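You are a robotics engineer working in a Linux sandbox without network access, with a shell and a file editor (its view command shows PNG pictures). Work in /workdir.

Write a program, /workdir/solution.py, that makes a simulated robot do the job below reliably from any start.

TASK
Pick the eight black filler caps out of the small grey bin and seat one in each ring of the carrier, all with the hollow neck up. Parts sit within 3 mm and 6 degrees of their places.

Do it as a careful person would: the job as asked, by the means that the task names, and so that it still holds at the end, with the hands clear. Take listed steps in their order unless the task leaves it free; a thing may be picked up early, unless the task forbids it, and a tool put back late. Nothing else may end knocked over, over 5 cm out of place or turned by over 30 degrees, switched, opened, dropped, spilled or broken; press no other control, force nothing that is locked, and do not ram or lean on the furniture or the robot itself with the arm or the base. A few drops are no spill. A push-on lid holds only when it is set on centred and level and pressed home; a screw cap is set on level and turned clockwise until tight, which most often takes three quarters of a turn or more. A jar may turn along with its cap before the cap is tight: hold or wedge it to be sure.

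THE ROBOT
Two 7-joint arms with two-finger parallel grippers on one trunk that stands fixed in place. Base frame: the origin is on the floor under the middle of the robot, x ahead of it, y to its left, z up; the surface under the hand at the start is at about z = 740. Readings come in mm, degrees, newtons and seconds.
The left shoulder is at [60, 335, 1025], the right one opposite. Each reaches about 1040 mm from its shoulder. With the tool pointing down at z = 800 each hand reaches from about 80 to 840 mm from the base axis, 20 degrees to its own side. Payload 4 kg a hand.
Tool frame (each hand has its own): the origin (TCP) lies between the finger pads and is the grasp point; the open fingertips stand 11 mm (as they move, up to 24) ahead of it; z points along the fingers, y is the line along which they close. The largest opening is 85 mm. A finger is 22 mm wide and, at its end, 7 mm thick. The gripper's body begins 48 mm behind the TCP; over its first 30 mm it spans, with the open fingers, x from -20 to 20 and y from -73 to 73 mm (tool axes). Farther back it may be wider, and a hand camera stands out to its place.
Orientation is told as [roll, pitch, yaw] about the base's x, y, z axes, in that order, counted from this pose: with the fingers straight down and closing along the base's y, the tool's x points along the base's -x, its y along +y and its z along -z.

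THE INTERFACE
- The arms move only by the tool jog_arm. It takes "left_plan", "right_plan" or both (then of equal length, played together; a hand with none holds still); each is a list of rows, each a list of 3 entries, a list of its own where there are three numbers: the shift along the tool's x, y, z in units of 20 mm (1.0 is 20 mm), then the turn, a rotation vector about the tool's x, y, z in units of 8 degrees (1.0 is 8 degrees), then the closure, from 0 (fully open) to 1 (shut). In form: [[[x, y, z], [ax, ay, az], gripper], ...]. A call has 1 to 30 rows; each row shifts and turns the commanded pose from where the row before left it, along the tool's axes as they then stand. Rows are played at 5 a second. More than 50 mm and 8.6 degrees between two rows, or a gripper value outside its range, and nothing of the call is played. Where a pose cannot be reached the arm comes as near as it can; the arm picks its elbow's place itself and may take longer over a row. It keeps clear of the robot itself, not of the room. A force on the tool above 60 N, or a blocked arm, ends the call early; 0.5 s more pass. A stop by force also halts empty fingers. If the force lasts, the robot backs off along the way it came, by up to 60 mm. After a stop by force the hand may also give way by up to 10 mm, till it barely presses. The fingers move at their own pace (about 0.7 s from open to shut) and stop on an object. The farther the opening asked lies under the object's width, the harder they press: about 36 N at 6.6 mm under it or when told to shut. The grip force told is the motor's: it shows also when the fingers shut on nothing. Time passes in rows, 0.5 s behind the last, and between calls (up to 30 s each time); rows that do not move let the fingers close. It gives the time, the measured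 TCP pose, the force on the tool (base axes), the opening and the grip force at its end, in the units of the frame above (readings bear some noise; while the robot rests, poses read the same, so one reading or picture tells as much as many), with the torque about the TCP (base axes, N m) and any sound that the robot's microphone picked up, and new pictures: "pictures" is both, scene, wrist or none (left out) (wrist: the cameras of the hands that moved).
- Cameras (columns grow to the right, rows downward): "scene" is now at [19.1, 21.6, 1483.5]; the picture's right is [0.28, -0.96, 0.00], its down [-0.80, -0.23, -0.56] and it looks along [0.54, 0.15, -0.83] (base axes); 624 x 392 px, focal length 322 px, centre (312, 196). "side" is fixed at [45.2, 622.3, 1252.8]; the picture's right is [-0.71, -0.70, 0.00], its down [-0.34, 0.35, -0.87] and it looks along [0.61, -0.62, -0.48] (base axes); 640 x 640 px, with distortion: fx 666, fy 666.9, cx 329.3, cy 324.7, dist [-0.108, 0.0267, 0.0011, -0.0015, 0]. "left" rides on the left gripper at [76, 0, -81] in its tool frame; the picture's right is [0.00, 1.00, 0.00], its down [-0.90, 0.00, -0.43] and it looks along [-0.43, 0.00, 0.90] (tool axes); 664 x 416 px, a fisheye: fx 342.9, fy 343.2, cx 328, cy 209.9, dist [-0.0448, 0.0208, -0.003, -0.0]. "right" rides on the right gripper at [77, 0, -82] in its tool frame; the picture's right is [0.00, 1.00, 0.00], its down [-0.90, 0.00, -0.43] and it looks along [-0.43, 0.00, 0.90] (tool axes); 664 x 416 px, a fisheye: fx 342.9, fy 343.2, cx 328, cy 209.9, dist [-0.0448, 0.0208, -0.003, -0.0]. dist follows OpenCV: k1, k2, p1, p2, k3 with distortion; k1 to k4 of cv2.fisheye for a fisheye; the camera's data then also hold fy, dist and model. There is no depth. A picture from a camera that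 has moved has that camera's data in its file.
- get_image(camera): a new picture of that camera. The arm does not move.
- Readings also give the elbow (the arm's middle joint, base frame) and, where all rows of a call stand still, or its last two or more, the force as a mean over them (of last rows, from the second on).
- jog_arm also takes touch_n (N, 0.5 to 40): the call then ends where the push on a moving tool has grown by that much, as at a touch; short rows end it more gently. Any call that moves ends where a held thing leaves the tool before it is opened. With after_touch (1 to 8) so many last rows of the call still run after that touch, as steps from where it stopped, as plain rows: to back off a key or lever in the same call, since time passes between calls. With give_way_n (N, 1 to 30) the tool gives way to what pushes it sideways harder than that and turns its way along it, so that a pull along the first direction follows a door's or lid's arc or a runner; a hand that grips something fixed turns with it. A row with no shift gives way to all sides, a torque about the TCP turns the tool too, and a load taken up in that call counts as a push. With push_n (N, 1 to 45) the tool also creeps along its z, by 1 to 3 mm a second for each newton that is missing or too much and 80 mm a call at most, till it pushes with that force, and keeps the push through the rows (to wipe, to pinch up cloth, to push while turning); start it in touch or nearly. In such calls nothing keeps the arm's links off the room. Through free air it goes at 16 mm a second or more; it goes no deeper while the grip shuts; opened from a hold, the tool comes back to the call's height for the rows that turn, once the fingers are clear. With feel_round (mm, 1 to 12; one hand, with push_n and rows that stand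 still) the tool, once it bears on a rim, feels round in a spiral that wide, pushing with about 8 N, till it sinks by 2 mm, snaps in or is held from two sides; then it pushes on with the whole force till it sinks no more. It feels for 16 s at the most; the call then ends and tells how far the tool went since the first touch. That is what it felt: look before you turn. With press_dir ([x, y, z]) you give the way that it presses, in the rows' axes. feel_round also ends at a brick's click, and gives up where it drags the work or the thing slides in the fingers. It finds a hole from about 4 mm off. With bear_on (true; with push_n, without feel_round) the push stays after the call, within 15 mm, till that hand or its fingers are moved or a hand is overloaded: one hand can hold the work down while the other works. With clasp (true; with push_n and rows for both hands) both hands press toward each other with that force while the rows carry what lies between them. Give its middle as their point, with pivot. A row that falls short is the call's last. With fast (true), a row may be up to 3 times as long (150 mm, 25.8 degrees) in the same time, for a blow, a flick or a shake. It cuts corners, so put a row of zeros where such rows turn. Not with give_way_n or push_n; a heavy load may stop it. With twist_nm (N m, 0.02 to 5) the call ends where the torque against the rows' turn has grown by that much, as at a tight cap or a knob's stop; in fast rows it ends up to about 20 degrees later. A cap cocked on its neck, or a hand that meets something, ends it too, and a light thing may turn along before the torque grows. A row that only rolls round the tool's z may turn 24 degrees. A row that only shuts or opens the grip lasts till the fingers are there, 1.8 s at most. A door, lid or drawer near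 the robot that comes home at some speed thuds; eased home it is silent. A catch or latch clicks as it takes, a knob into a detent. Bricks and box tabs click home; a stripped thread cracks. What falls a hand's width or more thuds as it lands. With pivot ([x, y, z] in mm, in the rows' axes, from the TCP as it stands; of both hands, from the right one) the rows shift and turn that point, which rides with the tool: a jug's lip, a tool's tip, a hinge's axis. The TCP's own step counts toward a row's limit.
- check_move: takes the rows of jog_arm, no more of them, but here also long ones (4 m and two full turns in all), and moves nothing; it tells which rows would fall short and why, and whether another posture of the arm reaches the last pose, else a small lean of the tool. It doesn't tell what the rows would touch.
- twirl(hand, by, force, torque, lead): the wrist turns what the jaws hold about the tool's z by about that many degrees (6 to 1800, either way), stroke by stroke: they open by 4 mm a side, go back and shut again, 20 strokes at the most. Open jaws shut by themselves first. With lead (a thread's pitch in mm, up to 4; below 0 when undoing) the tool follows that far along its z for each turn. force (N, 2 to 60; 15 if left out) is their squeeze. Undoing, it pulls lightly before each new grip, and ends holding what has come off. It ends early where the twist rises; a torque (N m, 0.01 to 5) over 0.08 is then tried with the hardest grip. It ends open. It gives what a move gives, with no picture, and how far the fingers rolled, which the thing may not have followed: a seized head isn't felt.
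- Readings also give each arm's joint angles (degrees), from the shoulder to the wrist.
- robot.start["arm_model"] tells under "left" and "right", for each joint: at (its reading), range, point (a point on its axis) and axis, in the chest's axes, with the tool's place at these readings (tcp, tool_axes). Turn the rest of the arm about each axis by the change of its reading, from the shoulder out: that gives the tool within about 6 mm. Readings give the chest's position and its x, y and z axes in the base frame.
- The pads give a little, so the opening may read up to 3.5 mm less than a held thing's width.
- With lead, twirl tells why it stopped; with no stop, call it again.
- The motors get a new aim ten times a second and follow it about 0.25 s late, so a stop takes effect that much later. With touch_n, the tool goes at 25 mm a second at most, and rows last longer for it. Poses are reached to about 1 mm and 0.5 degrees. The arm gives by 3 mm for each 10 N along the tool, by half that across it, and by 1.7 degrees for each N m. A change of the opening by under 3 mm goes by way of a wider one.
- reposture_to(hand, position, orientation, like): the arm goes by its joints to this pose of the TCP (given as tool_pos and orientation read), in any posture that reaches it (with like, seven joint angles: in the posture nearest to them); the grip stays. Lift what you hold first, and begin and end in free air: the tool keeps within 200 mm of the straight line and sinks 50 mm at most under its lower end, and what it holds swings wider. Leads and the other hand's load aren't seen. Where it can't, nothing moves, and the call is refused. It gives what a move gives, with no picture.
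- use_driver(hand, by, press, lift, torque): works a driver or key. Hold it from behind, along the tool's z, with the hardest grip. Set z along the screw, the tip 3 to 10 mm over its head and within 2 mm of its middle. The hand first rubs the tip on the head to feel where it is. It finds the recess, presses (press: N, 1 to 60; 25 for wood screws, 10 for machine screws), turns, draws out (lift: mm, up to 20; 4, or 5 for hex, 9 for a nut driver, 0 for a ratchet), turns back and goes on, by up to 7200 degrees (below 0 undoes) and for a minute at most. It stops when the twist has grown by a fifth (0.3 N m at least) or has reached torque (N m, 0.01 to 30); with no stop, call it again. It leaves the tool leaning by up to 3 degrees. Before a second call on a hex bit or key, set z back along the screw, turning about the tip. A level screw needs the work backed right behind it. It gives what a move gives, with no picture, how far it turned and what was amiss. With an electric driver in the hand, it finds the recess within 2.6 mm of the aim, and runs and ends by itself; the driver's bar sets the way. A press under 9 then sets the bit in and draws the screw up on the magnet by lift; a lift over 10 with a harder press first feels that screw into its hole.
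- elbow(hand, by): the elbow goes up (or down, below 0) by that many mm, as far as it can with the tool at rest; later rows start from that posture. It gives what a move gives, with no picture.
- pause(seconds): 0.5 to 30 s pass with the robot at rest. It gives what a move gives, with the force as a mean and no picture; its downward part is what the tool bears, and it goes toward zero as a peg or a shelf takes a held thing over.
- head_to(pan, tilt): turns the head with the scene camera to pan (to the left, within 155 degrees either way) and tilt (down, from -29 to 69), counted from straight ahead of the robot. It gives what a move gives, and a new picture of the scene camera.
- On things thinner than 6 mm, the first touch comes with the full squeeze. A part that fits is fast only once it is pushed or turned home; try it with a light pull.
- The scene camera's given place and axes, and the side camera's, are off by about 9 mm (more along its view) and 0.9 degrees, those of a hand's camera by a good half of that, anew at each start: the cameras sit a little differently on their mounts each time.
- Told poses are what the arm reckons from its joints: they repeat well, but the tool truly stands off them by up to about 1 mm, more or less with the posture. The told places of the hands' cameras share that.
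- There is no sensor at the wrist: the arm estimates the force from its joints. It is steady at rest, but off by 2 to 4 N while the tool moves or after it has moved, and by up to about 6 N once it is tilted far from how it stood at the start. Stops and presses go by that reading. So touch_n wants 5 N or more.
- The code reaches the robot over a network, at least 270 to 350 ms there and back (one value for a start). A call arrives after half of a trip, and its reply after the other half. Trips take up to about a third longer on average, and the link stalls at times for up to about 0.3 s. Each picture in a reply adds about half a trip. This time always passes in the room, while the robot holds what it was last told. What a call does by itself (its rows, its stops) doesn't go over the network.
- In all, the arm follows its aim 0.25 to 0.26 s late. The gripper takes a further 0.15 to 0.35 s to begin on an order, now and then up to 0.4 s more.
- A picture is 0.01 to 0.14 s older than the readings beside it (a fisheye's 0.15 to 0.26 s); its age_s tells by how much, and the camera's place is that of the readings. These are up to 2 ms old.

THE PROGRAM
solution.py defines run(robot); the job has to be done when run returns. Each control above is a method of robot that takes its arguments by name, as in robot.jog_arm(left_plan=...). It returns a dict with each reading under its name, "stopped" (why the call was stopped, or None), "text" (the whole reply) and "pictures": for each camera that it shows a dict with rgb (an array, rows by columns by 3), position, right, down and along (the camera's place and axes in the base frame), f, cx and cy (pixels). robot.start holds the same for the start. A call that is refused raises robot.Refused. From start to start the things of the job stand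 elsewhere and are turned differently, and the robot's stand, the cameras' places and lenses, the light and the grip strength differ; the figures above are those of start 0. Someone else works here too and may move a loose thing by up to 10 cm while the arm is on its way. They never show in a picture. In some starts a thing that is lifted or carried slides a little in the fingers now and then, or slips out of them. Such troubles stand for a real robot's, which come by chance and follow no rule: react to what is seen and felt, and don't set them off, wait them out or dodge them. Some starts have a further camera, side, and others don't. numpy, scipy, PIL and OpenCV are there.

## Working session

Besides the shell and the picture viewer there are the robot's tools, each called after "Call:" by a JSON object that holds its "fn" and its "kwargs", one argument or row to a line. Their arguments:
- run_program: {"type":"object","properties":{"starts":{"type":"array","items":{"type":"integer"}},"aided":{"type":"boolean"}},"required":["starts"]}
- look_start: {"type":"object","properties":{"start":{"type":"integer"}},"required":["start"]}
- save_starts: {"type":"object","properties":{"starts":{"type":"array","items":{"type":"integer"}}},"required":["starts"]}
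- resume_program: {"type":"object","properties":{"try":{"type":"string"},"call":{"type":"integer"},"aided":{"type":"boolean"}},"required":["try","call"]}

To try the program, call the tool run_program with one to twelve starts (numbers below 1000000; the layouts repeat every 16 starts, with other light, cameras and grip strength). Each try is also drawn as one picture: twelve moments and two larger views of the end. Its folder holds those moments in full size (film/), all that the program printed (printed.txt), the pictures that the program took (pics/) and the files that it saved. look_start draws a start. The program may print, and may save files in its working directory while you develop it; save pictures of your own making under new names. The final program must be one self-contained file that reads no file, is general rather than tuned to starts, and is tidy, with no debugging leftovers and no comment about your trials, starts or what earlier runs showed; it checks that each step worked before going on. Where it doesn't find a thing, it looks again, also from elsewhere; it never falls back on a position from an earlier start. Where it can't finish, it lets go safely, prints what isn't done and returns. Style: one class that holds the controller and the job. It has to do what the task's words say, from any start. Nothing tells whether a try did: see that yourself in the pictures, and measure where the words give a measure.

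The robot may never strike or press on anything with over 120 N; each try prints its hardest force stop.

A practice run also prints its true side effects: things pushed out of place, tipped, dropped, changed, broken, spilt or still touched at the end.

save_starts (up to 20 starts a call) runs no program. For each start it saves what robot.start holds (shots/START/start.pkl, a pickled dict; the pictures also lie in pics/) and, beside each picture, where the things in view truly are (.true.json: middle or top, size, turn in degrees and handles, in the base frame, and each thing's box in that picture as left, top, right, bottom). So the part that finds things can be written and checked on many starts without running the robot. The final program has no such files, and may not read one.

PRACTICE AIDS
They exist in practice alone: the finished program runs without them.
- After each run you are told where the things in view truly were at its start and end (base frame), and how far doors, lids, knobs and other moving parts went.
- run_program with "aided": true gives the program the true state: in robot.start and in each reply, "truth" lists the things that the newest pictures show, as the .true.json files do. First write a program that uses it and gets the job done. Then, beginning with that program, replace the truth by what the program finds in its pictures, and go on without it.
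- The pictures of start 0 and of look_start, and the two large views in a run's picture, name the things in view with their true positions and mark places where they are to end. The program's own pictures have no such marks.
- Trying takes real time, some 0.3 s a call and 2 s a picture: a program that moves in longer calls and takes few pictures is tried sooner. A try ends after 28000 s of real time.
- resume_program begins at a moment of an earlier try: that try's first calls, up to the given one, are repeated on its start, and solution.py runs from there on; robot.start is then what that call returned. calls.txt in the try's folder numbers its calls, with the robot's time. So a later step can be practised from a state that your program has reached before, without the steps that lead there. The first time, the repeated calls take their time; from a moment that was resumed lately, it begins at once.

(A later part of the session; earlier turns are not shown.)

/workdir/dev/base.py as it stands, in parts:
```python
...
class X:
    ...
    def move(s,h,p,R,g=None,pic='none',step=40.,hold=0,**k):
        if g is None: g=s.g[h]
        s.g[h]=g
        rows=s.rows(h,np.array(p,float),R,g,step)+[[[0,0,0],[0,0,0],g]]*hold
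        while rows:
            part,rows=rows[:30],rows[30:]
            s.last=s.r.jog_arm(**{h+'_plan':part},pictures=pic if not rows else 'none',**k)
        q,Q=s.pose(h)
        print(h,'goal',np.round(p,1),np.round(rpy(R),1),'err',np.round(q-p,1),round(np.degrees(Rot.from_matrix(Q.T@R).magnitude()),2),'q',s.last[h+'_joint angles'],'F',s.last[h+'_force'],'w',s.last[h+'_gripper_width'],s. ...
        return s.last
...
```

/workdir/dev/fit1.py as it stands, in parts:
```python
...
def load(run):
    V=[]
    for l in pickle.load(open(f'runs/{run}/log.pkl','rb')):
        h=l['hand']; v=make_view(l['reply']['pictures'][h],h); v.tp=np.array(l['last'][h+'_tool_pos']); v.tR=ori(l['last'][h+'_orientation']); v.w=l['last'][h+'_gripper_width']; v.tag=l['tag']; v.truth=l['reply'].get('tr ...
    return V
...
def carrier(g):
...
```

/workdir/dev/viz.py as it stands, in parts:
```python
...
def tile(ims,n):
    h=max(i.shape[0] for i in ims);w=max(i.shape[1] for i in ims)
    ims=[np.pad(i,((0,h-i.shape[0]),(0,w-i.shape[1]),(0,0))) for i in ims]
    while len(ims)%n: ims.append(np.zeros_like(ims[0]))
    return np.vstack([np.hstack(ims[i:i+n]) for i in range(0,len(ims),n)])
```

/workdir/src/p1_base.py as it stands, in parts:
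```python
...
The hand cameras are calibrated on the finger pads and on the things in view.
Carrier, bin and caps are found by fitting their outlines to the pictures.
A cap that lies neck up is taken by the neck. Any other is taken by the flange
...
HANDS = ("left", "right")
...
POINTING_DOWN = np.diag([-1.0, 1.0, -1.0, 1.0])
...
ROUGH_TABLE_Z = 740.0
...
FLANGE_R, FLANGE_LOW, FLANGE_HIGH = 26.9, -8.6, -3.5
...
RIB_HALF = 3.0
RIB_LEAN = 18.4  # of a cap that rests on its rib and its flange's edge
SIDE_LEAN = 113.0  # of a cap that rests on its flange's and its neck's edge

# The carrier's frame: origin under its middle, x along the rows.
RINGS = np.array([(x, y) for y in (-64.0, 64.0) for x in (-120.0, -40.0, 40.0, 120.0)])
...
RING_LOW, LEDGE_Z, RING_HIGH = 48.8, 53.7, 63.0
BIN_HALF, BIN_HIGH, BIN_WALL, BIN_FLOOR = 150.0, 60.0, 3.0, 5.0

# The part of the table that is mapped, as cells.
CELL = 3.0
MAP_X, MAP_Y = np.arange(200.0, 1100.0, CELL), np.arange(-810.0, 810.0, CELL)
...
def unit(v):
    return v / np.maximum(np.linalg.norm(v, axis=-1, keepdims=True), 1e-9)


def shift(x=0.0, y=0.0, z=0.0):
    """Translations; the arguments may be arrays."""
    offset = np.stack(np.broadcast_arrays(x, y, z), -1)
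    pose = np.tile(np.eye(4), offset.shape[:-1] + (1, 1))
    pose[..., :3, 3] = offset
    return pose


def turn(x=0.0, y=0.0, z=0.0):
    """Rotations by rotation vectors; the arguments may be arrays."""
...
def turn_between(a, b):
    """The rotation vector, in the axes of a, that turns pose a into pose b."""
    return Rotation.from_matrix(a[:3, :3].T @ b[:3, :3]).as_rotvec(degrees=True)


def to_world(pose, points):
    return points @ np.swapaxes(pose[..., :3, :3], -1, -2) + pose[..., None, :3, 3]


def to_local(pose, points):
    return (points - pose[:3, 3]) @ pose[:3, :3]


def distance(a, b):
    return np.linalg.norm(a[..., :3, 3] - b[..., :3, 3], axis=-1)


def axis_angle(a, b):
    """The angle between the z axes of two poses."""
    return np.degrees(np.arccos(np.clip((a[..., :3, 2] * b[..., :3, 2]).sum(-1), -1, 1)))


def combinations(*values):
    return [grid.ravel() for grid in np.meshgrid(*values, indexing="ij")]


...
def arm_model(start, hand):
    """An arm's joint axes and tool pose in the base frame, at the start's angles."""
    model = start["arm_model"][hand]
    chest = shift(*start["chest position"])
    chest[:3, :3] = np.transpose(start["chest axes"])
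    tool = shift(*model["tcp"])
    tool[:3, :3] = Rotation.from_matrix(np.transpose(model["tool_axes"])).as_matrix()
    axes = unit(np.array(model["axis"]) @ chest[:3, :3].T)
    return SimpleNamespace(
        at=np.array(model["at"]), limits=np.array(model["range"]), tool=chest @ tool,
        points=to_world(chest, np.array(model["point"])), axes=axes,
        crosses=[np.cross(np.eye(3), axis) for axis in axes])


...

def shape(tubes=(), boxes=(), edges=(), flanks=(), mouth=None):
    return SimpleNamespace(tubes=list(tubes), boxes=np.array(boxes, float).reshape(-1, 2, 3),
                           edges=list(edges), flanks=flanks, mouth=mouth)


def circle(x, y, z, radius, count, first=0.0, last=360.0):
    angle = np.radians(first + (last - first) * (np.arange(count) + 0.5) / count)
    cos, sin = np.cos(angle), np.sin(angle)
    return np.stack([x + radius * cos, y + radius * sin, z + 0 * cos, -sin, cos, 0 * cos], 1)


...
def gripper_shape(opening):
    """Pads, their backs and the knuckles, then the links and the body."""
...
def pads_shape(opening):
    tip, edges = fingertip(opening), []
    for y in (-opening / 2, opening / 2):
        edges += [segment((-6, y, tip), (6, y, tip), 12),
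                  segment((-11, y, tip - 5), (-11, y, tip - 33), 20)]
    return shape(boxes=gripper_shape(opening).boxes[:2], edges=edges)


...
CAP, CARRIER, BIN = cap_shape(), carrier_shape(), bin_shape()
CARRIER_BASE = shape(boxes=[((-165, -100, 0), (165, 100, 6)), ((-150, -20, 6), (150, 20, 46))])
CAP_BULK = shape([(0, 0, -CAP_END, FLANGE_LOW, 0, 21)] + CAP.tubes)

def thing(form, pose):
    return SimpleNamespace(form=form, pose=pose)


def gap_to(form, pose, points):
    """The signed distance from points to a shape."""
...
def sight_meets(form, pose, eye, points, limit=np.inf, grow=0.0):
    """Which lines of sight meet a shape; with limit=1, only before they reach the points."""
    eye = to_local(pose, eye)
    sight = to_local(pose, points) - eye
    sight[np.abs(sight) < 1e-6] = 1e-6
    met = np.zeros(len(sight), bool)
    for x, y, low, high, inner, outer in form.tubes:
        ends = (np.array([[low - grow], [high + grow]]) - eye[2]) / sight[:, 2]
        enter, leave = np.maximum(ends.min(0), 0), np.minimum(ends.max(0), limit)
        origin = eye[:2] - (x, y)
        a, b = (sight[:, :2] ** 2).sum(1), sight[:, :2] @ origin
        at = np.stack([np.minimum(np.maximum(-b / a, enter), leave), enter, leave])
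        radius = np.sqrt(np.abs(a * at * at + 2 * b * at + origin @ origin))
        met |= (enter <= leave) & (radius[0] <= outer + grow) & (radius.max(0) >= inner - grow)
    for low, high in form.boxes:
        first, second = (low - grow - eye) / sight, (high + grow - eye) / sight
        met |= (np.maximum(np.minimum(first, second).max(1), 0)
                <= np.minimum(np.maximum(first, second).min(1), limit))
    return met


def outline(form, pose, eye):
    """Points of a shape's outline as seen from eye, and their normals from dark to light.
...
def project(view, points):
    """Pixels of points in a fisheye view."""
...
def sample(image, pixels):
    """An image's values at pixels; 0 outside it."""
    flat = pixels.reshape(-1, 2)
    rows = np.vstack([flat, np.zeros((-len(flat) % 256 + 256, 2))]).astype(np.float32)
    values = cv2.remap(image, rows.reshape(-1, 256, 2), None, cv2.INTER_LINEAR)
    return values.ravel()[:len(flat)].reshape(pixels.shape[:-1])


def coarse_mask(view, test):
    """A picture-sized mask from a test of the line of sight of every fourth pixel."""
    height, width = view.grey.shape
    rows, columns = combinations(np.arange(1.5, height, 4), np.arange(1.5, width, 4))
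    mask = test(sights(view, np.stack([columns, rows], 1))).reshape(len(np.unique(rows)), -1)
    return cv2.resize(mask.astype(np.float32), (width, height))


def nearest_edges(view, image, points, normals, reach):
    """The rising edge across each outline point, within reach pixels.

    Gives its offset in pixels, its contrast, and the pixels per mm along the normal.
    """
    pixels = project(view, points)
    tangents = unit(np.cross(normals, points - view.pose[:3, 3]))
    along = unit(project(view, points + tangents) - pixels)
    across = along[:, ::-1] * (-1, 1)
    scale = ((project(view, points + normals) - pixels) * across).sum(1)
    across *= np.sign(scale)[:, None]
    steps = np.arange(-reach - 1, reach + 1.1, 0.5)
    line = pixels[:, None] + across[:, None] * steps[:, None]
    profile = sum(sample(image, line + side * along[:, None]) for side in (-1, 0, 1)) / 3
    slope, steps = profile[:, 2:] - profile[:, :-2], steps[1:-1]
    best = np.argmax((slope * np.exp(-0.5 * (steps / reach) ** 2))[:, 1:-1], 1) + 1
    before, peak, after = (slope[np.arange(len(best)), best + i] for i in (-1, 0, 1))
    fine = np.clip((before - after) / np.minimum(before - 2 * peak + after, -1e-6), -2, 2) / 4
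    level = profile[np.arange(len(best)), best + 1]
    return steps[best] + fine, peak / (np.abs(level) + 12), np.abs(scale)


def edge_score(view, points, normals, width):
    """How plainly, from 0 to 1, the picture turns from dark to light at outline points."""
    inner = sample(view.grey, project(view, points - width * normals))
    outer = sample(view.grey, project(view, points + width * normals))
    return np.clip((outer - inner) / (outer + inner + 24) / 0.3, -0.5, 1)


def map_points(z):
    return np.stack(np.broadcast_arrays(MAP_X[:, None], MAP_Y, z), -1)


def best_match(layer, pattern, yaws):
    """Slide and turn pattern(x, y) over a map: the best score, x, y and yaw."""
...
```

View /workdir/v/a.png

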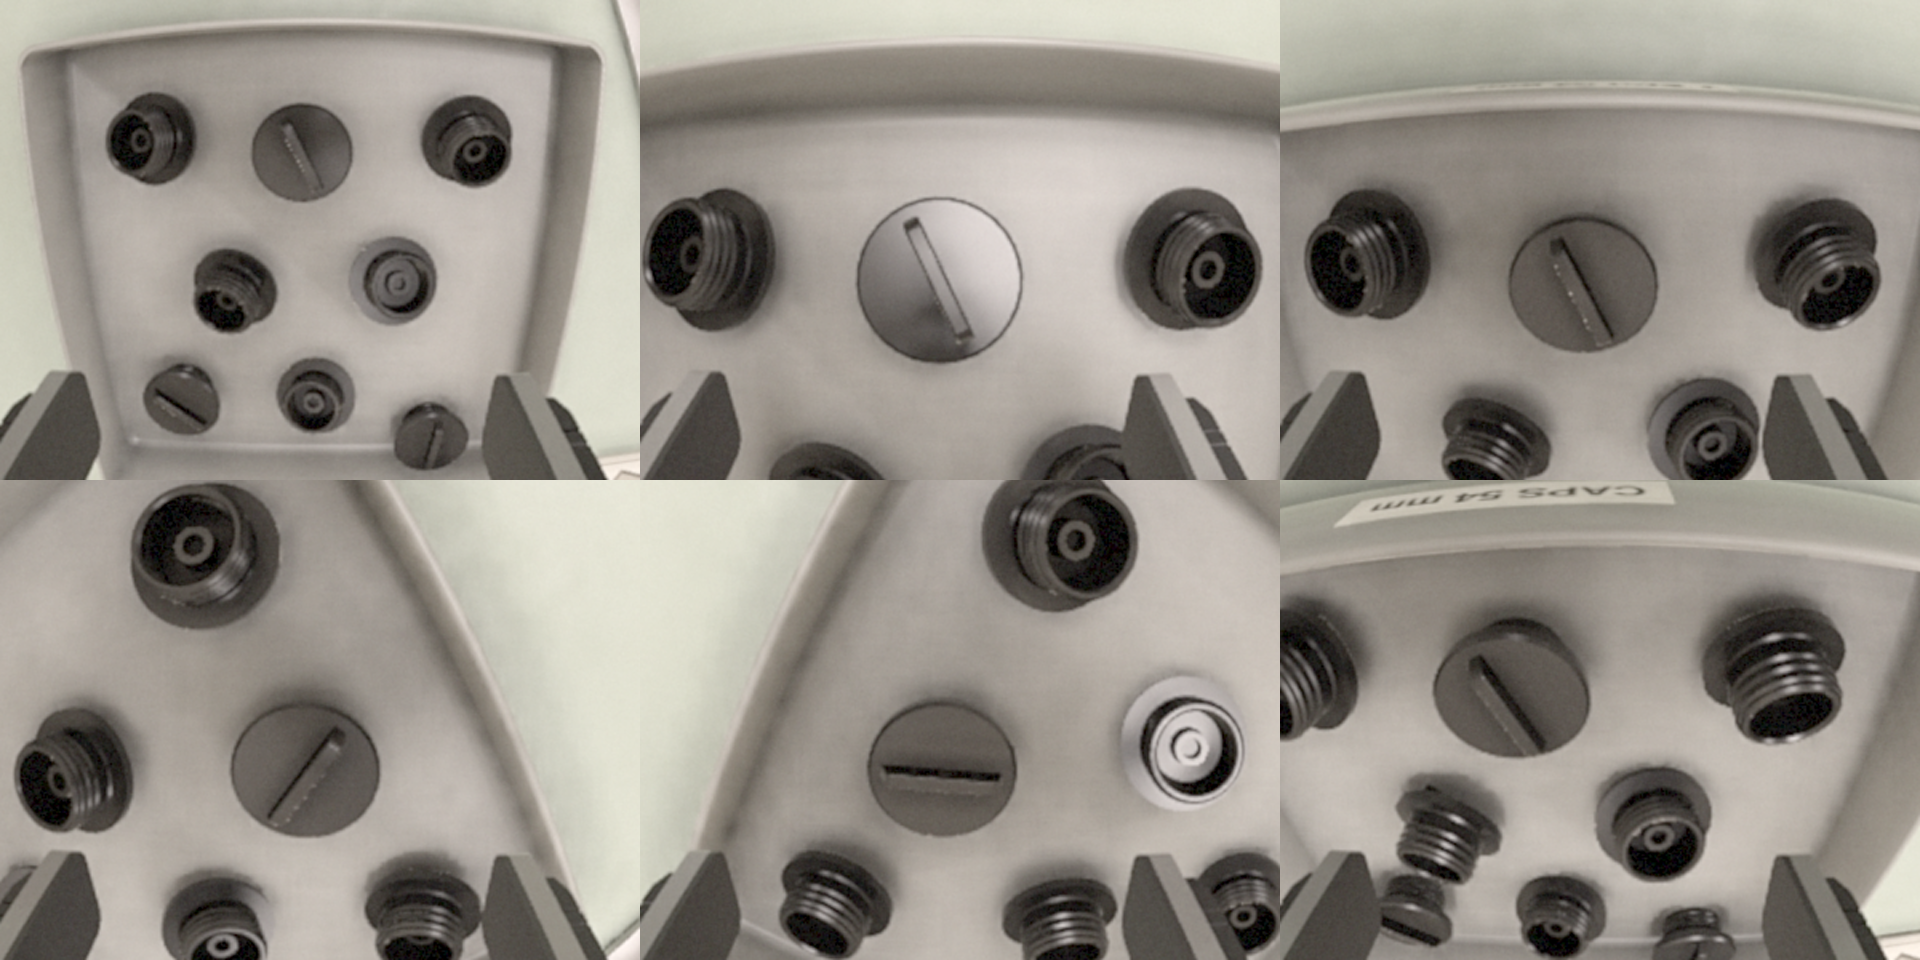

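```bash
cd /workdir && python3 - <<'E'
import re
s=open('src/p1_base.py').read()
s=s.replace('''def shape(tubes=(), boxes=(), edges=(), flanks=(), mouth=None):
    return SimpleNamespace(tubes=list(tubes), boxes=np.array(boxes, float).reshape(-1, 2, 3),
                           edges=list(edges), flanks=flanks, mouth=mouth)
''','''def shape(tubes=(), boxes=(), edges=(), flanks=(), mouth=None):
    boxes = np.array(boxes, float).reshape(-1, 2, 3)
    size = max([np.linalg.norm(np.abs(box).max(0)) for box in boxes]
               + [np.hypot(np.hypot(x, y) + outer, max(-low, high))
                  for x, y, low, high, _, outer in tubes])
    return SimpleNamespace(tubes=list(tubes), boxes=boxes, edges=list(edges), flanks=flanks,
                           mouth=mouth, size=size)
''')
s=s.replace('''    met = np.zeros(len(sight), bool)
    for x, y, low''','''    met = np.zeros(len(sight), bool)
    if (np.linalg.norm(np.cross(eye, unit(sight)), axis=1) > form.size + 2 * grow).all():
        return met
    for x, y, low''')
s=s.replace('''def thing(form, pose):
    return SimpleNamespace(form=form, pose=pose)
''','''def thing(form, pose):
    return SimpleNamespace(form=form, pose=pose, views=[])
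''')
s=s.replace('''    return SimpleNamespace(
        at=np.array(model["at"]), limits=np.array(model["range"]), tool=chest @ tool,
''','''    limits = np.array(model["range"])
    limits[3, 0] += 12.0  # a stretched elbow has no reach to spare
    return SimpleNamespace(
        at=np.array(model["at"]), limits=limits, tool=chest @ tool,
''')
s+='''

def camera_pose(picture):
    pose = shift(*picture["position"])
    axes = np.transpose([picture["right"], picture["down"], picture["along"]])
    pose[:3, :3] = Rotation.from_matrix(axes).as_matrix()
    return pose


def in_sight(view, points, things=(), but=None):
    """Which points lie in the picture, with no hand or dark thing in line with them."""
    pixels = project(view, points)
    seen = ((pixels > 4) & (pixels < np.array(view.grey.shape[::-1]) - 5)).all(1)
    seen &= np.linalg.norm(pixels - view.centre, axis=1) < 0.53 * view.grey.shape[1]
    for item in view.covers + list(things):
        if item is not but and seen.any():
            limit, grow = (1.0, 0.0) if item.form is BIN else (np.inf, 1.5)
            seen[seen] = ~sight_meets(item.form, item.pose, view.pose[:3, 3], points[seen],
                                      limit, grow)
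    return seen


def visible_outline(view, item, things=()):
    points, normals, inside = outline(item.form, item.pose, view.pose[:3, 3])
    if item.form is CAP or item.form is CARRIER or item.form is BIN:
        seen = in_sight(view, points, things, item)
        if inside.any():
            seen[inside] = in_sight(view, points[inside], but=item)
        return points[seen], normals[seen], inside[seen]
    return points, normals, inside


def support(views, item, things=(), width=1.2):
    """The mean edge scores of a thing's outline and of its mouth, and the points in sight."""
    scores, inside = [], []
    for view in views:
        points, normals, within = visible_outline(view, item, things)
        pixel = distance(view.pose, item.pose) / view.focal[0]
        scores.append(edge_score(view, points, normals, max(width, 1.5 * pixel)))
        inside.append(within)
    scores, inside = np.concatenate(scores), np.concatenate(inside)
    return SimpleNamespace(rim=scores[~inside].sum() / max((~inside).sum(), 1),
                           mouth=scores[inside].sum() / max(inside.sum(), 1),
                           count=(~inside).sum())


def edge_rates(frame, points, normals):
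    """How far points move along their normals for small shifts and turns of a frame."""
    normals = normals @ frame[:3, :3]
    return np.hstack([normals, np.radians(np.cross(to_local(frame, points), normals))])


def mapped(view, image, z):
    """An image laid on the plane at height z, and where that is not hidden by a hand."""
    if view.clear is None:
        view.clear = coarse_mask(view, lambda points: in_sight(view, points))
        view.clear = cv2.erode(view.clear, np.ones((5, 5)))
    pixels = project(view, map_points(z))
    return sample(image, pixels), sample(view.clear, pixels) > 0.99


def cell_of(points):
    cells = np.rint((points[..., :2] - (MAP_X[0], MAP_Y[0])) / CELL).astype(int)
    return (np.clip(cells[..., 0], 0, len(MAP_X) - 1), np.clip(cells[..., 1], 0, len(MAP_Y) - 1))


def disc(outer, inner=-1.0):
    span = np.arange(-int(outer / CELL), int(outer / CELL) + 1) * CELL
    radius = np.hypot(span[:, None], span)
    return ((radius <= outer) & (radius > inner)).astype(np.uint8)


def dark_spots(view, z):
    """Places at height z where something dark of a cap's size is seen, the plainest first."""
    level, seen = mapped(view, np.log(view.grey + 12), z)
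    means, enough = [], True
    for kernel in (disc(20), disc(43, 33)):
        kernel = kernel / kernel.sum()
        share = cv2.filter2D(seen.astype(np.float32), -1, kernel)
        means.append(cv2.filter2D(level * seen, -1, kernel) / np.maximum(share, 0.1))
        enough &= share > 0.6
    contrast = (means[1] - means[0]) * enough
    rows, columns = np.nonzero((contrast > 0.3) & (contrast == ndimage.maximum_filter(contrast, 13)))
    order = np.argsort(-contrast[rows, columns])
    return map_points(z)[rows[order], columns[order]]


def rib_direction(views, pose):
    """The turn about a neck-down cap's z that lays its x along the rib."""
    span = np.arange(-18, 18.1, 0.75)
    grid = np.stack(np.broadcast_arrays(span[:, None], span, FLANGE_LOW - 4), -1)
    total = 0
    for view in views:
        points = to_world(pose, grid.reshape(-1, 3))
        patch = np.log(sample(view.grey, project(view, points)) + 12).reshape(grid.shape[:2])
        along_x, along_y = np.gradient(ndimage.gaussian_filter(patch, 1.0))
        inner = (np.hypot(grid[..., 0], grid[..., 1]) < 15) & in_sight(view, points).reshape(
            patch.shape)
        total += ((along_x + 1j * along_y)[inner] ** 2).sum()
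    return np.degrees(np.angle(total)) / 2 + 90
'''
open('src/p1_base.py','w').write(s)
E
cat > src/p2_see.py <<'E'


# --- The job -----------------------------------------------------------------

class CapSeater:
    """Looks, plans and moves. A step that goes wrong raises RuntimeError."""

    def __init__(self, robot):
        self.robot, self.now = robot, robot.start
        self.arms = {hand: arm_model(robot.start, hand) for hand in HANDS}
        self.mounts = {
            hand: np.linalg.inv(self.tool(hand)) @ camera_pose(robot.start["pictures"][hand])
            for hand in HANDS}
        self.closure = dict.fromkeys(HANDS, 0.0)
        self.held = {}  # hand: its grip, and the cap's pose in its tool frame
        self.table_z = ROUGH_TABLE_Z
        self.carrier = self.bin = None
        self.caps, self.filled, self.views = [], set(), []
        self.table_seen = np.zeros((len(MAP_X), len(MAP_Y)), bool)
        self.other_seen = self.table_seen.copy()
        self.free_room = np.full(self.table_seen.shape, np.inf)
        self.calibrated = False

    # Readings and pictures

    def tool(self, hand):
        pose = shift(*self.now[hand + "_tool_pos"])
        pose[:3, :3] = Rotation.from_euler("xyz", self.now[hand + "_orientation"],
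                                           degrees=True).as_matrix()
        return pose @ POINTING_DOWN

    def opening(self, hand):
        return self.now[hand + "_gripper_width"]

    def angles(self, hand):
        return np.array(self.now[hand + "_joint angles"])

    def view_of(self, hand, picture):
        rgb = picture["rgb"].astype(np.float32)
        red, green, blue = cv2.split(np.log(cv2.GaussianBlur(rgb, (0, 0), 2.0) + 8))
        covers = [thing(gripper_shape(self.opening(each)), self.tool(each)) for each in HANDS]
        covers += [thing(CAP_BULK, self.tool(each) @ hold.pose) for each, hold in self.held.items()]
        return SimpleNamespace(
            hand=hand, tool=self.tool(hand), pose=self.tool(hand) @ self.mounts[hand],
            opening=self.opening(hand), covers=covers, clear=None, spots=None,
            focal=np.array([picture["f"], picture["fy"]]),
            centre=np.array([picture["cx"], picture["cy"]]),
            lens=np.append(picture["dist"][3::-1], 1.0),
            grey=cv2.GaussianBlur(rgb.mean(2), (0, 0), 0.6), green=green - (red + blue) / 2)

    def look(self, hand):
        self.take(self.robot.pause(seconds=0.5))
        view = self.view_of(hand, self.robot.get_image(camera=hand)["pictures"][hand])
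        self.views = self.views[-7:] + [view]
        return view

    # Fitting outlines

    def seat_pose(self, ring):
        return self.carrier.pose @ shift(*RINGS[ring], LEDGE_Z - FLANGE_LOW)

    def things(self):
        seated = [thing(CAP, self.seat_pose(ring)) for ring in self.filled]
        return [item for item in (self.carrier, self.bin) if item] + self.caps + seated

    def adjust(self, fits, reaches, things=(), axes=None, mounts=False):
        """Move things, and with mounts the cameras, till their outlines lie on the edges seen.

        fits holds a thing, its views and its play: by how much it may shift and turn
        along axes. Edges are sought within each of reaches (pixels) in turn.
        """
        play = np.ravel([each for _, _, each in fits] + [MOUNT_PLAY if mounts else FIXED] * 2)
        moved = np.zeros(len(play))
        axes = turn() if axes is None else shift(*-axes[:3, 3]) @ axes
        for reach in reaches:
            normal, pull = np.diag(play ** -2), -moved * play ** -2
            frames = [shift(*item.pose[:3, 3]) @ axes for item, _, _ in fits]
            for slot, (item, views, _) in enumerate(fits):
                for view in views:
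                    points, normals, inside = visible_outline(view, item, things)
                    if len(points) == 0:
                        continue
                    offset, contrast, scale = nearest_edges(view, points, normals, reach)
                    weight = (np.clip(contrast / 0.15, 0, 1) ** 2 * np.where(inside, 0.5, 1)
                              / (1 + (offset / (0.4 * reach)) ** 2) ** 2)
                    rows = np.zeros((len(points), len(fits) + 2, 6))
                    rows[:, slot] = edge_rates(frames[slot], points, normals)
                    rows[:, HANDS.index(view.hand) - 2] = -edge_rates(view.pose, points, normals)
                    rows = rows.reshape(len(points), -1) * scale[:, None]
                    normal += rows.T @ (rows * weight[:, None])
                    pull += rows.T @ (offset * weight)
            step = np.linalg.solve(normal, pull)
            moved += step
            steps = [shift(*each[:3]) @ turn(*each[3:]) for each in step.reshape(-1, 6)]
            for (item, _, _), frame, each in zip(fits, frames, steps):
                item.pose = frame @ each @ np.linalg.inv(frame) @ item.pose
            if mounts:
                for hand, each in zip(HANDS, steps[-2:]):
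                    self.remount(hand, self.mounts[hand] @ each, [v for f in fits for v in f[1]])

    def remount(self, hand, mount, views=()):
        self.mounts[hand] = mount
        for view in self.views + list(views):
            if view.hand == hand:
                view.pose, view.clear = view.tool @ mount, None

    def find_pads(self, hand):
        """Shift a hand's camera so that its open pads are where the pictures show them."""
        views = [view for view in self.views if view.hand == hand]
        view = SimpleNamespace(**vars(views[-1]))
        view.grey = np.max([each.grey for each in views], 0)
        pads = thing(pads_shape(view.opening), view.tool)
        best = np.zeros(3)
        for step in (3.0, 0.75):
            points, normals, _ = outline(pads.form, pads.pose, view.pose[:3, 3])
            grid = best + step * np.transpose(combinations(*[range(-n, n + 1) for n in (5, 5, 8)]))
            moved = points - (grid @ view.pose[:3, :3].T)[:, None]
            best = grid[np.argmax(edge_score(view, moved, normals, step * 0.8).mean(1))]
        self.remount(hand, self.mounts[hand] @ shift(*best), [view])
        return pads, [view], FIXED

    # Finding things

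    def map_ground(self, view, z):
        """Where a view shows the table's colour on the plane at z, and where another."""
        green, seen = mapped(view, view.green, z)
        bright = mapped(view, view.grey, z)[0] > 0.3 * np.percentile(view.grey, 80)
        low, high = np.percentile(green[seen & bright], (5, 80))
        table = (green > (low + high) / 2) & bright
        return seen & table, seen & ~table

    def find_furniture(self, views):
        """Find carrier and bin anew; tells whether both are plainly seen."""
        dark, rim, weights = 0, 0, np.full((2, 1, 1), 0.5)
        for view in views:
            grey, seen = mapped(view, view.grey, self.table_z + 58)
            table, other = self.map_ground(view, self.table_z + BIN_HIGH)
            dark += seen * (grey < 0.45 * np.percentile(view.grey, 80))
            rim += other * 1.0 - table
            weights = weights + [seen, table | other]
        _, x, y, yaw = best_match(dark / weights[0], carrier_pattern, range(0, 180, 4))
        self.carrier = thing(CARRIER, shift(x, y, self.table_z) @ turn(z=yaw))
        rim = rim / weights[1] * (gap_to(CARRIER_BASE, self.carrier.pose,
                                         map_points(self.table_z)) > 20)
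        _, x, y, yaw = best_match(rim, bin_pattern, range(0, 90, 4))
        self.bin = thing(BIN, shift(x, y, self.table_z) @ turn(z=yaw))
        fits = [(self.carrier, views, (10, 10, 2, 0.1, 0.1, 4)),
                (self.bin, views, (10, 10, 2, 0.1, 0.1, 4))]
        if not self.calibrated:
            fits += self.pads
        self.adjust(fits, (12, 9, 6, 4, 3, 2, 2), self.things(), mounts=not self.calibrated)
        return all(support(views, item, self.things()).rim > least
                   for item, least in ((self.carrier, 0.5), (self.bin, 0.15)))

    def map_obstacles(self, view):
        """Whatever large thing hides the table, save carrier and bin, is kept away from."""
        table, other = self.map_ground(view, self.table_z)
        points = map_points(self.table_z)[other]
        for form, item in ((BIN, self.bin), (CARRIER, self.carrier), (CARRIER_BASE, self.carrier)):
            other[other] = ~sight_meets(form, item.pose, view.pose[:3, 3], points, grow=8.0)
            points = map_points(self.table_z)[other]
        self.table_seen |= table
        self.other_seen |= other
        blocked = cv2.morphologyEx((self.other_seen & ~self.table_seen).astype(np.uint8),
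                                   cv2.MORPH_OPEN, disc(39))
        self.free_room = CELL * ndimage.distance_transform_edt(1 - blocked)

    def floor_under(self, point):
        if np.abs(to_local(self.bin.pose, point)[:2]).max() < BIN_HALF:
            return self.table_z + BIN_FLOOR
        on_base = gap_to(CARRIER_BASE, self.carrier.pose, np.append(point[:2], self.table_z)) < 1
        return self.table_z + 6.0 * on_base

    def identify(self, point, views, things):
        """The cap that best explains the outlines near a point, or None."""
        offsets = np.transpose(combinations(np.arange(-12, 13, 3.0), np.arange(-12, 13, 3.0), [0]))
        trials = []
        for lean, height, yaws in RESTS:
            ranking = []
            for yaw in yaws:
                pose = shift(*point[:2], self.floor_under(point) + height) @ turn(z=yaw) @ turn(lean)
                total, count = 0, 20
                for view in views:
                    points, normals, inside = visible_outline(view, thing(CAP, pose), things)
                    scores = edge_score(view, points + offsets[:, None], normals, 2.5)
                    total, count = total + scores.sum(1), count + (~inside).sum() + inside.sum() / 2
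                ranking.append((total.max() / count, shift(*offsets[total.argmax()]) @ pose))
            trials += sorted(ranking, key=lambda trial: -trial[0])[:2]
        best, least = None, 0.45
        for _, pose in trials:
            cap = thing(CAP, pose)
            self.adjust([(cap, views, LYING_PLAY)], (5, 3, 2, 2), things)
            found = support(views, cap, things)
            score = found.rim + 0.2 * max(found.mouth - 0.15, 0)
            if found.count >= 20 and score > least:
                best, least = cap, score
        if best:
            best.views = views
            if best.pose[2, 2] < -0.9:
                best.pose = best.pose @ turn(z=rib_direction(views, best.pose))
        return best

    def spots_in(self, view):
        if view.spots is None:
            spots = dark_spots(view, self.table_z + 23)
            spots = spots[(self.free_room[cell_of(spots)] > 0)
                          & (np.linalg.norm(spots - view.pose[:3, 3], axis=1) < 600)]
            view.spots = spots[in_sight(view, spots, [self.carrier])]
        return view.spots

    def views_showing(self, point):
        """The newest views with a dark spot at a point."""
        return [view for view in self.views
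                if (np.linalg.norm(self.spots_in(view) - point, axis=1) < 16).any()][-3:]

    def find_caps(self, view):
        """Bring the list of loose caps up to date with a view."""
        for cap in list(self.caps):
            points = to_world(cap.pose, circle(0, 0, 0, 14, 24)[:, :3] * np.tile([[1], [0.3]], (12, 1)))
            level = sample(view.grey, project(view, points))
            if (in_sight(view, points, self.things(), cap).all() and level.std() < 0.08 * level.mean()
                    and support([view], cap, self.things()).rim < 0.15):
                self.caps = [each for each in self.caps if each is not cap]
        for spot in self.spots_in(view):
            near = [cap for cap in self.caps if distance(cap.pose, shift(*spot)) < 33]
            if any(support([view], cap, self.things(), 2.5).rim > 0.6 for cap in near):
                continue
            self.learn_cap(spot, near)

    def learn_cap(self, spot, replaced):
        others = [item for item in self.things() if all(item is not cap for cap in replaced)]
        views = self.views_showing(spot)
        cap = self.identify(spot, views, others) if views else None
        if cap:
            self.caps = [each for each in self.caps if distance(each.pose, cap.pose) > 33] + [cap]
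        return cap
E
python3 - <<'E'
s=open('/workdir/src/p1_base.py').read()
s=s.replace('def nearest_edges(view, image, points, normals, reach):','def nearest_edges(view, points, normals, reach):').replace('sum(sample(image, line','sum(sample(view.grey, line')
s=s.replace('''RIB_LEAN = 18.4  # of a cap that rests on its rib and its flange's edge
SIDE_LEAN = 113.0  # of a cap that rests on its flange's and its neck's edge
''','''# How a cap can lie (on its mouth, its rib or its side): lean, height of its middle, yaws.
RESTS = ((180.0, 17.5, [0]), (18.4, 17.5, range(0, 360, 30)), (113.0, 23.4, range(0, 360, 20)))
''')
s=s.replace('''# The part of the table''','''# By how much a fit may shift a thing along x, y, z and turn it about them.
FIXED = (1e-4,) * 6
MOUNT_PLAY = (5.0, 5.0, 8.0, 0.7, 0.7, 0.7)
LYING_PLAY = (5.0, 5.0, 0.3, 0.7, 0.7, 20.0)

# The part of the table''')
open('/workdir/src/p1_base.py','w').write(s)
E
cat > dev/t_see.py <<'E'
import sys,time,pickle,glob,numpy as np
sys.path.insert(0,'/workdir/dev')
np.set_printoptions(precision=2,suppress=True,linewidth=170)
exec(open('/workdir/src/p1_base.py').read()+open('/workdir/src/p2_see.py').read())
def true_cap(t):
    c=np.array(t['centre'],float)
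    if t['tilt']==0: return shift(*c)@turn(z=t['yaw'])@turn(180)
    return shift(*c)@turn(z=t['yaw'])@turn(-18.4)
def go(s,idx=(0,2),quiet=False):
    L=pickle.load(open(f'/workdir/runs/006_start{s}/log.pkl','rb'))
    J=CapSeater(SimpleNamespace(start=L[0])); t0=time.time()
    for i in idx:
        J.now=L[i]
        for h in HANDS: J.views.append(J.view_of(h,L[i]['pictures'][h]))
    told=dict(J.mounts)
    J.pads=[J.find_pads(h) for h in HANDS]; t1=time.time()
    ok=J.find_furniture(J.views); t2=time.time()
    J.table_z=J.carrier.pose[2,3]
    for v in J.views: J.map_obstacles(v)
    t3=time.time()
    for v in J.views[::-1]: J.find_caps(v)
    t4=time.time()
    tr={}
    for t in L[0]['truth']: tr.setdefault(t['name'],[]).append(t)
    c=tr['ring carrier'][0]; b=tr['small parts bin'][0]
    yaw=lambda P:np.degrees(np.arctan2(P[1,0],P[0,0]))
    print(s,ok,'car',J.carrier.pose[:3,3]-[*c['centre'][:2],740],round((yaw(J.carrier.pose)-c['yaw']+90)%180-90,1),round(support(J.views,J.carrier,J.things()).rim,2),'bin',J.bin.pose[:3,3]-[*b['centre'][:2],740],round((yaw(J.bin.pose)-b['yaw']+45)%90-45,1),round(support(J.views,J.bin,J.things()).rim,2),'t',np.diff([t0,t1,t2,t3,t4]))
    if not quiet:
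        for h in HANDS: print('   mount',h,(np.linalg.inv(told[h])@J.mounts[h])[:3,3],turn_between(told[h],J.mounts[h]))
    out=[];used=set()
    for t in tr['black filler cap']:
        P=true_cap(t); d=[distance(P,c.pose) for c in J.caps]
        if d and min(d)<25:
            i=int(np.argmin(d)); used.add(i); c=J.caps[i]
            out.append(f"{np.linalg.norm((c.pose-P)[:2,3]):.1f}/{axis_angle(c.pose,P):.0f}"+(f"r{(yaw(c.pose)-t['yaw']+90)%180-90:.0f}" if t['tilt']==0 else ''))
        else: out.append(f"MISS{t['centre'][:2]}")
    print('    caps',' '.join(out),'FALSE' if len(used)<len(J.caps) else '',[c.pose[:3,3].round() for i,c in enumerate(J.caps) if i not in used])
    return J
if __name__=='__main__':
    for s in sys.argv[1:]: J=go(int(s))
E
python3 dev/t_see.py 1 2 6
```

```text
1 True car [-0.4  -0.7  -1.04] -0.1 0.97 bin [ 1.54  1.04 -6.32] -0.2 0.49 t [0.17 1.07 0.38 6.98]
   mount left [-1.79 -0.71 -5.43] [0.08 0.34 0.23]
   mount right [ 1.15 -1.47 -3.88] [0.2  0.03 0.25]
    caps 0.5/1 1.5/0r1 0.4/1 1.3/0 1.4/1 1.8/0r-3 4.7/32 1.4/0r1 FALSE [array([ 235., -334.,  762.]), array([865., -44., 756.]), array([ 242., -143.,  762.]), array([242., -72., 762.]), array([ 236., -201.,  762.]), array([ 522., -108.,  767.]), array([237., 435., 762.]), array([241., 216., 762.]), array([240., 124., 762.]), array([242., 284., 762.]), array([676.,  37., 756.])]
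2 True car [ 1.2   0.89 -1.13] 0.2 0.99 bin [ 0.61  1.78 -6.35] -0.2 0.5 t [0.14 1.06 0.39 8.32]
   mount left [-3.91  0.03 -6.15] [ 0.24 -0.05  0.11]
   mount right [ 2.52 -2.09  2.24] [ 0.26 -0.02  0.23]
    caps 0.6/0 1.0/0r-2 0.7/1 0.4/0 0.7/0 0.6/0r0 1.2/2 1.5/0r0 FALSE [array([ 189., -280.,  762.]), array([804.,   1., 756.]), array([471., -54., 767.]), array([ 471., -127.,  767.]), array([567., 235., 768.]), array([740.,  99., 756.]), array([196., 450., 762.]), array([503.,  96., 762.]), array([196., 547., 762.]), array([555.,  91., 767.])]
6 True car [-0.25 -0.2  -0.65] -0.0 0.98 bin [ 0.74  2.64 -7.03] 0.0 0.53 t [0.12 1.01 0.39 9.09]
   mount left [ 1.48 -0.23  5.83] [ 0.07  0.15 -0.21]
   mount right [-2.6  -6.73  8.74] [0.01 0.57 0.3 ]
    caps 0.4/2 1.0/0r-3 0.7/1 0.6/1 0.7/1 0.8/0r-0 1.0/0 0.3/1r-0 FALSE [array([ 190., -355.,  763.]), array([ 470., -273.,  768.]), array([ 821., -102.,  763.]), array([618., 100., 769.]), array([472., -94., 768.]), array([193., 389., 763.]), array([736., -15., 757.])]
```

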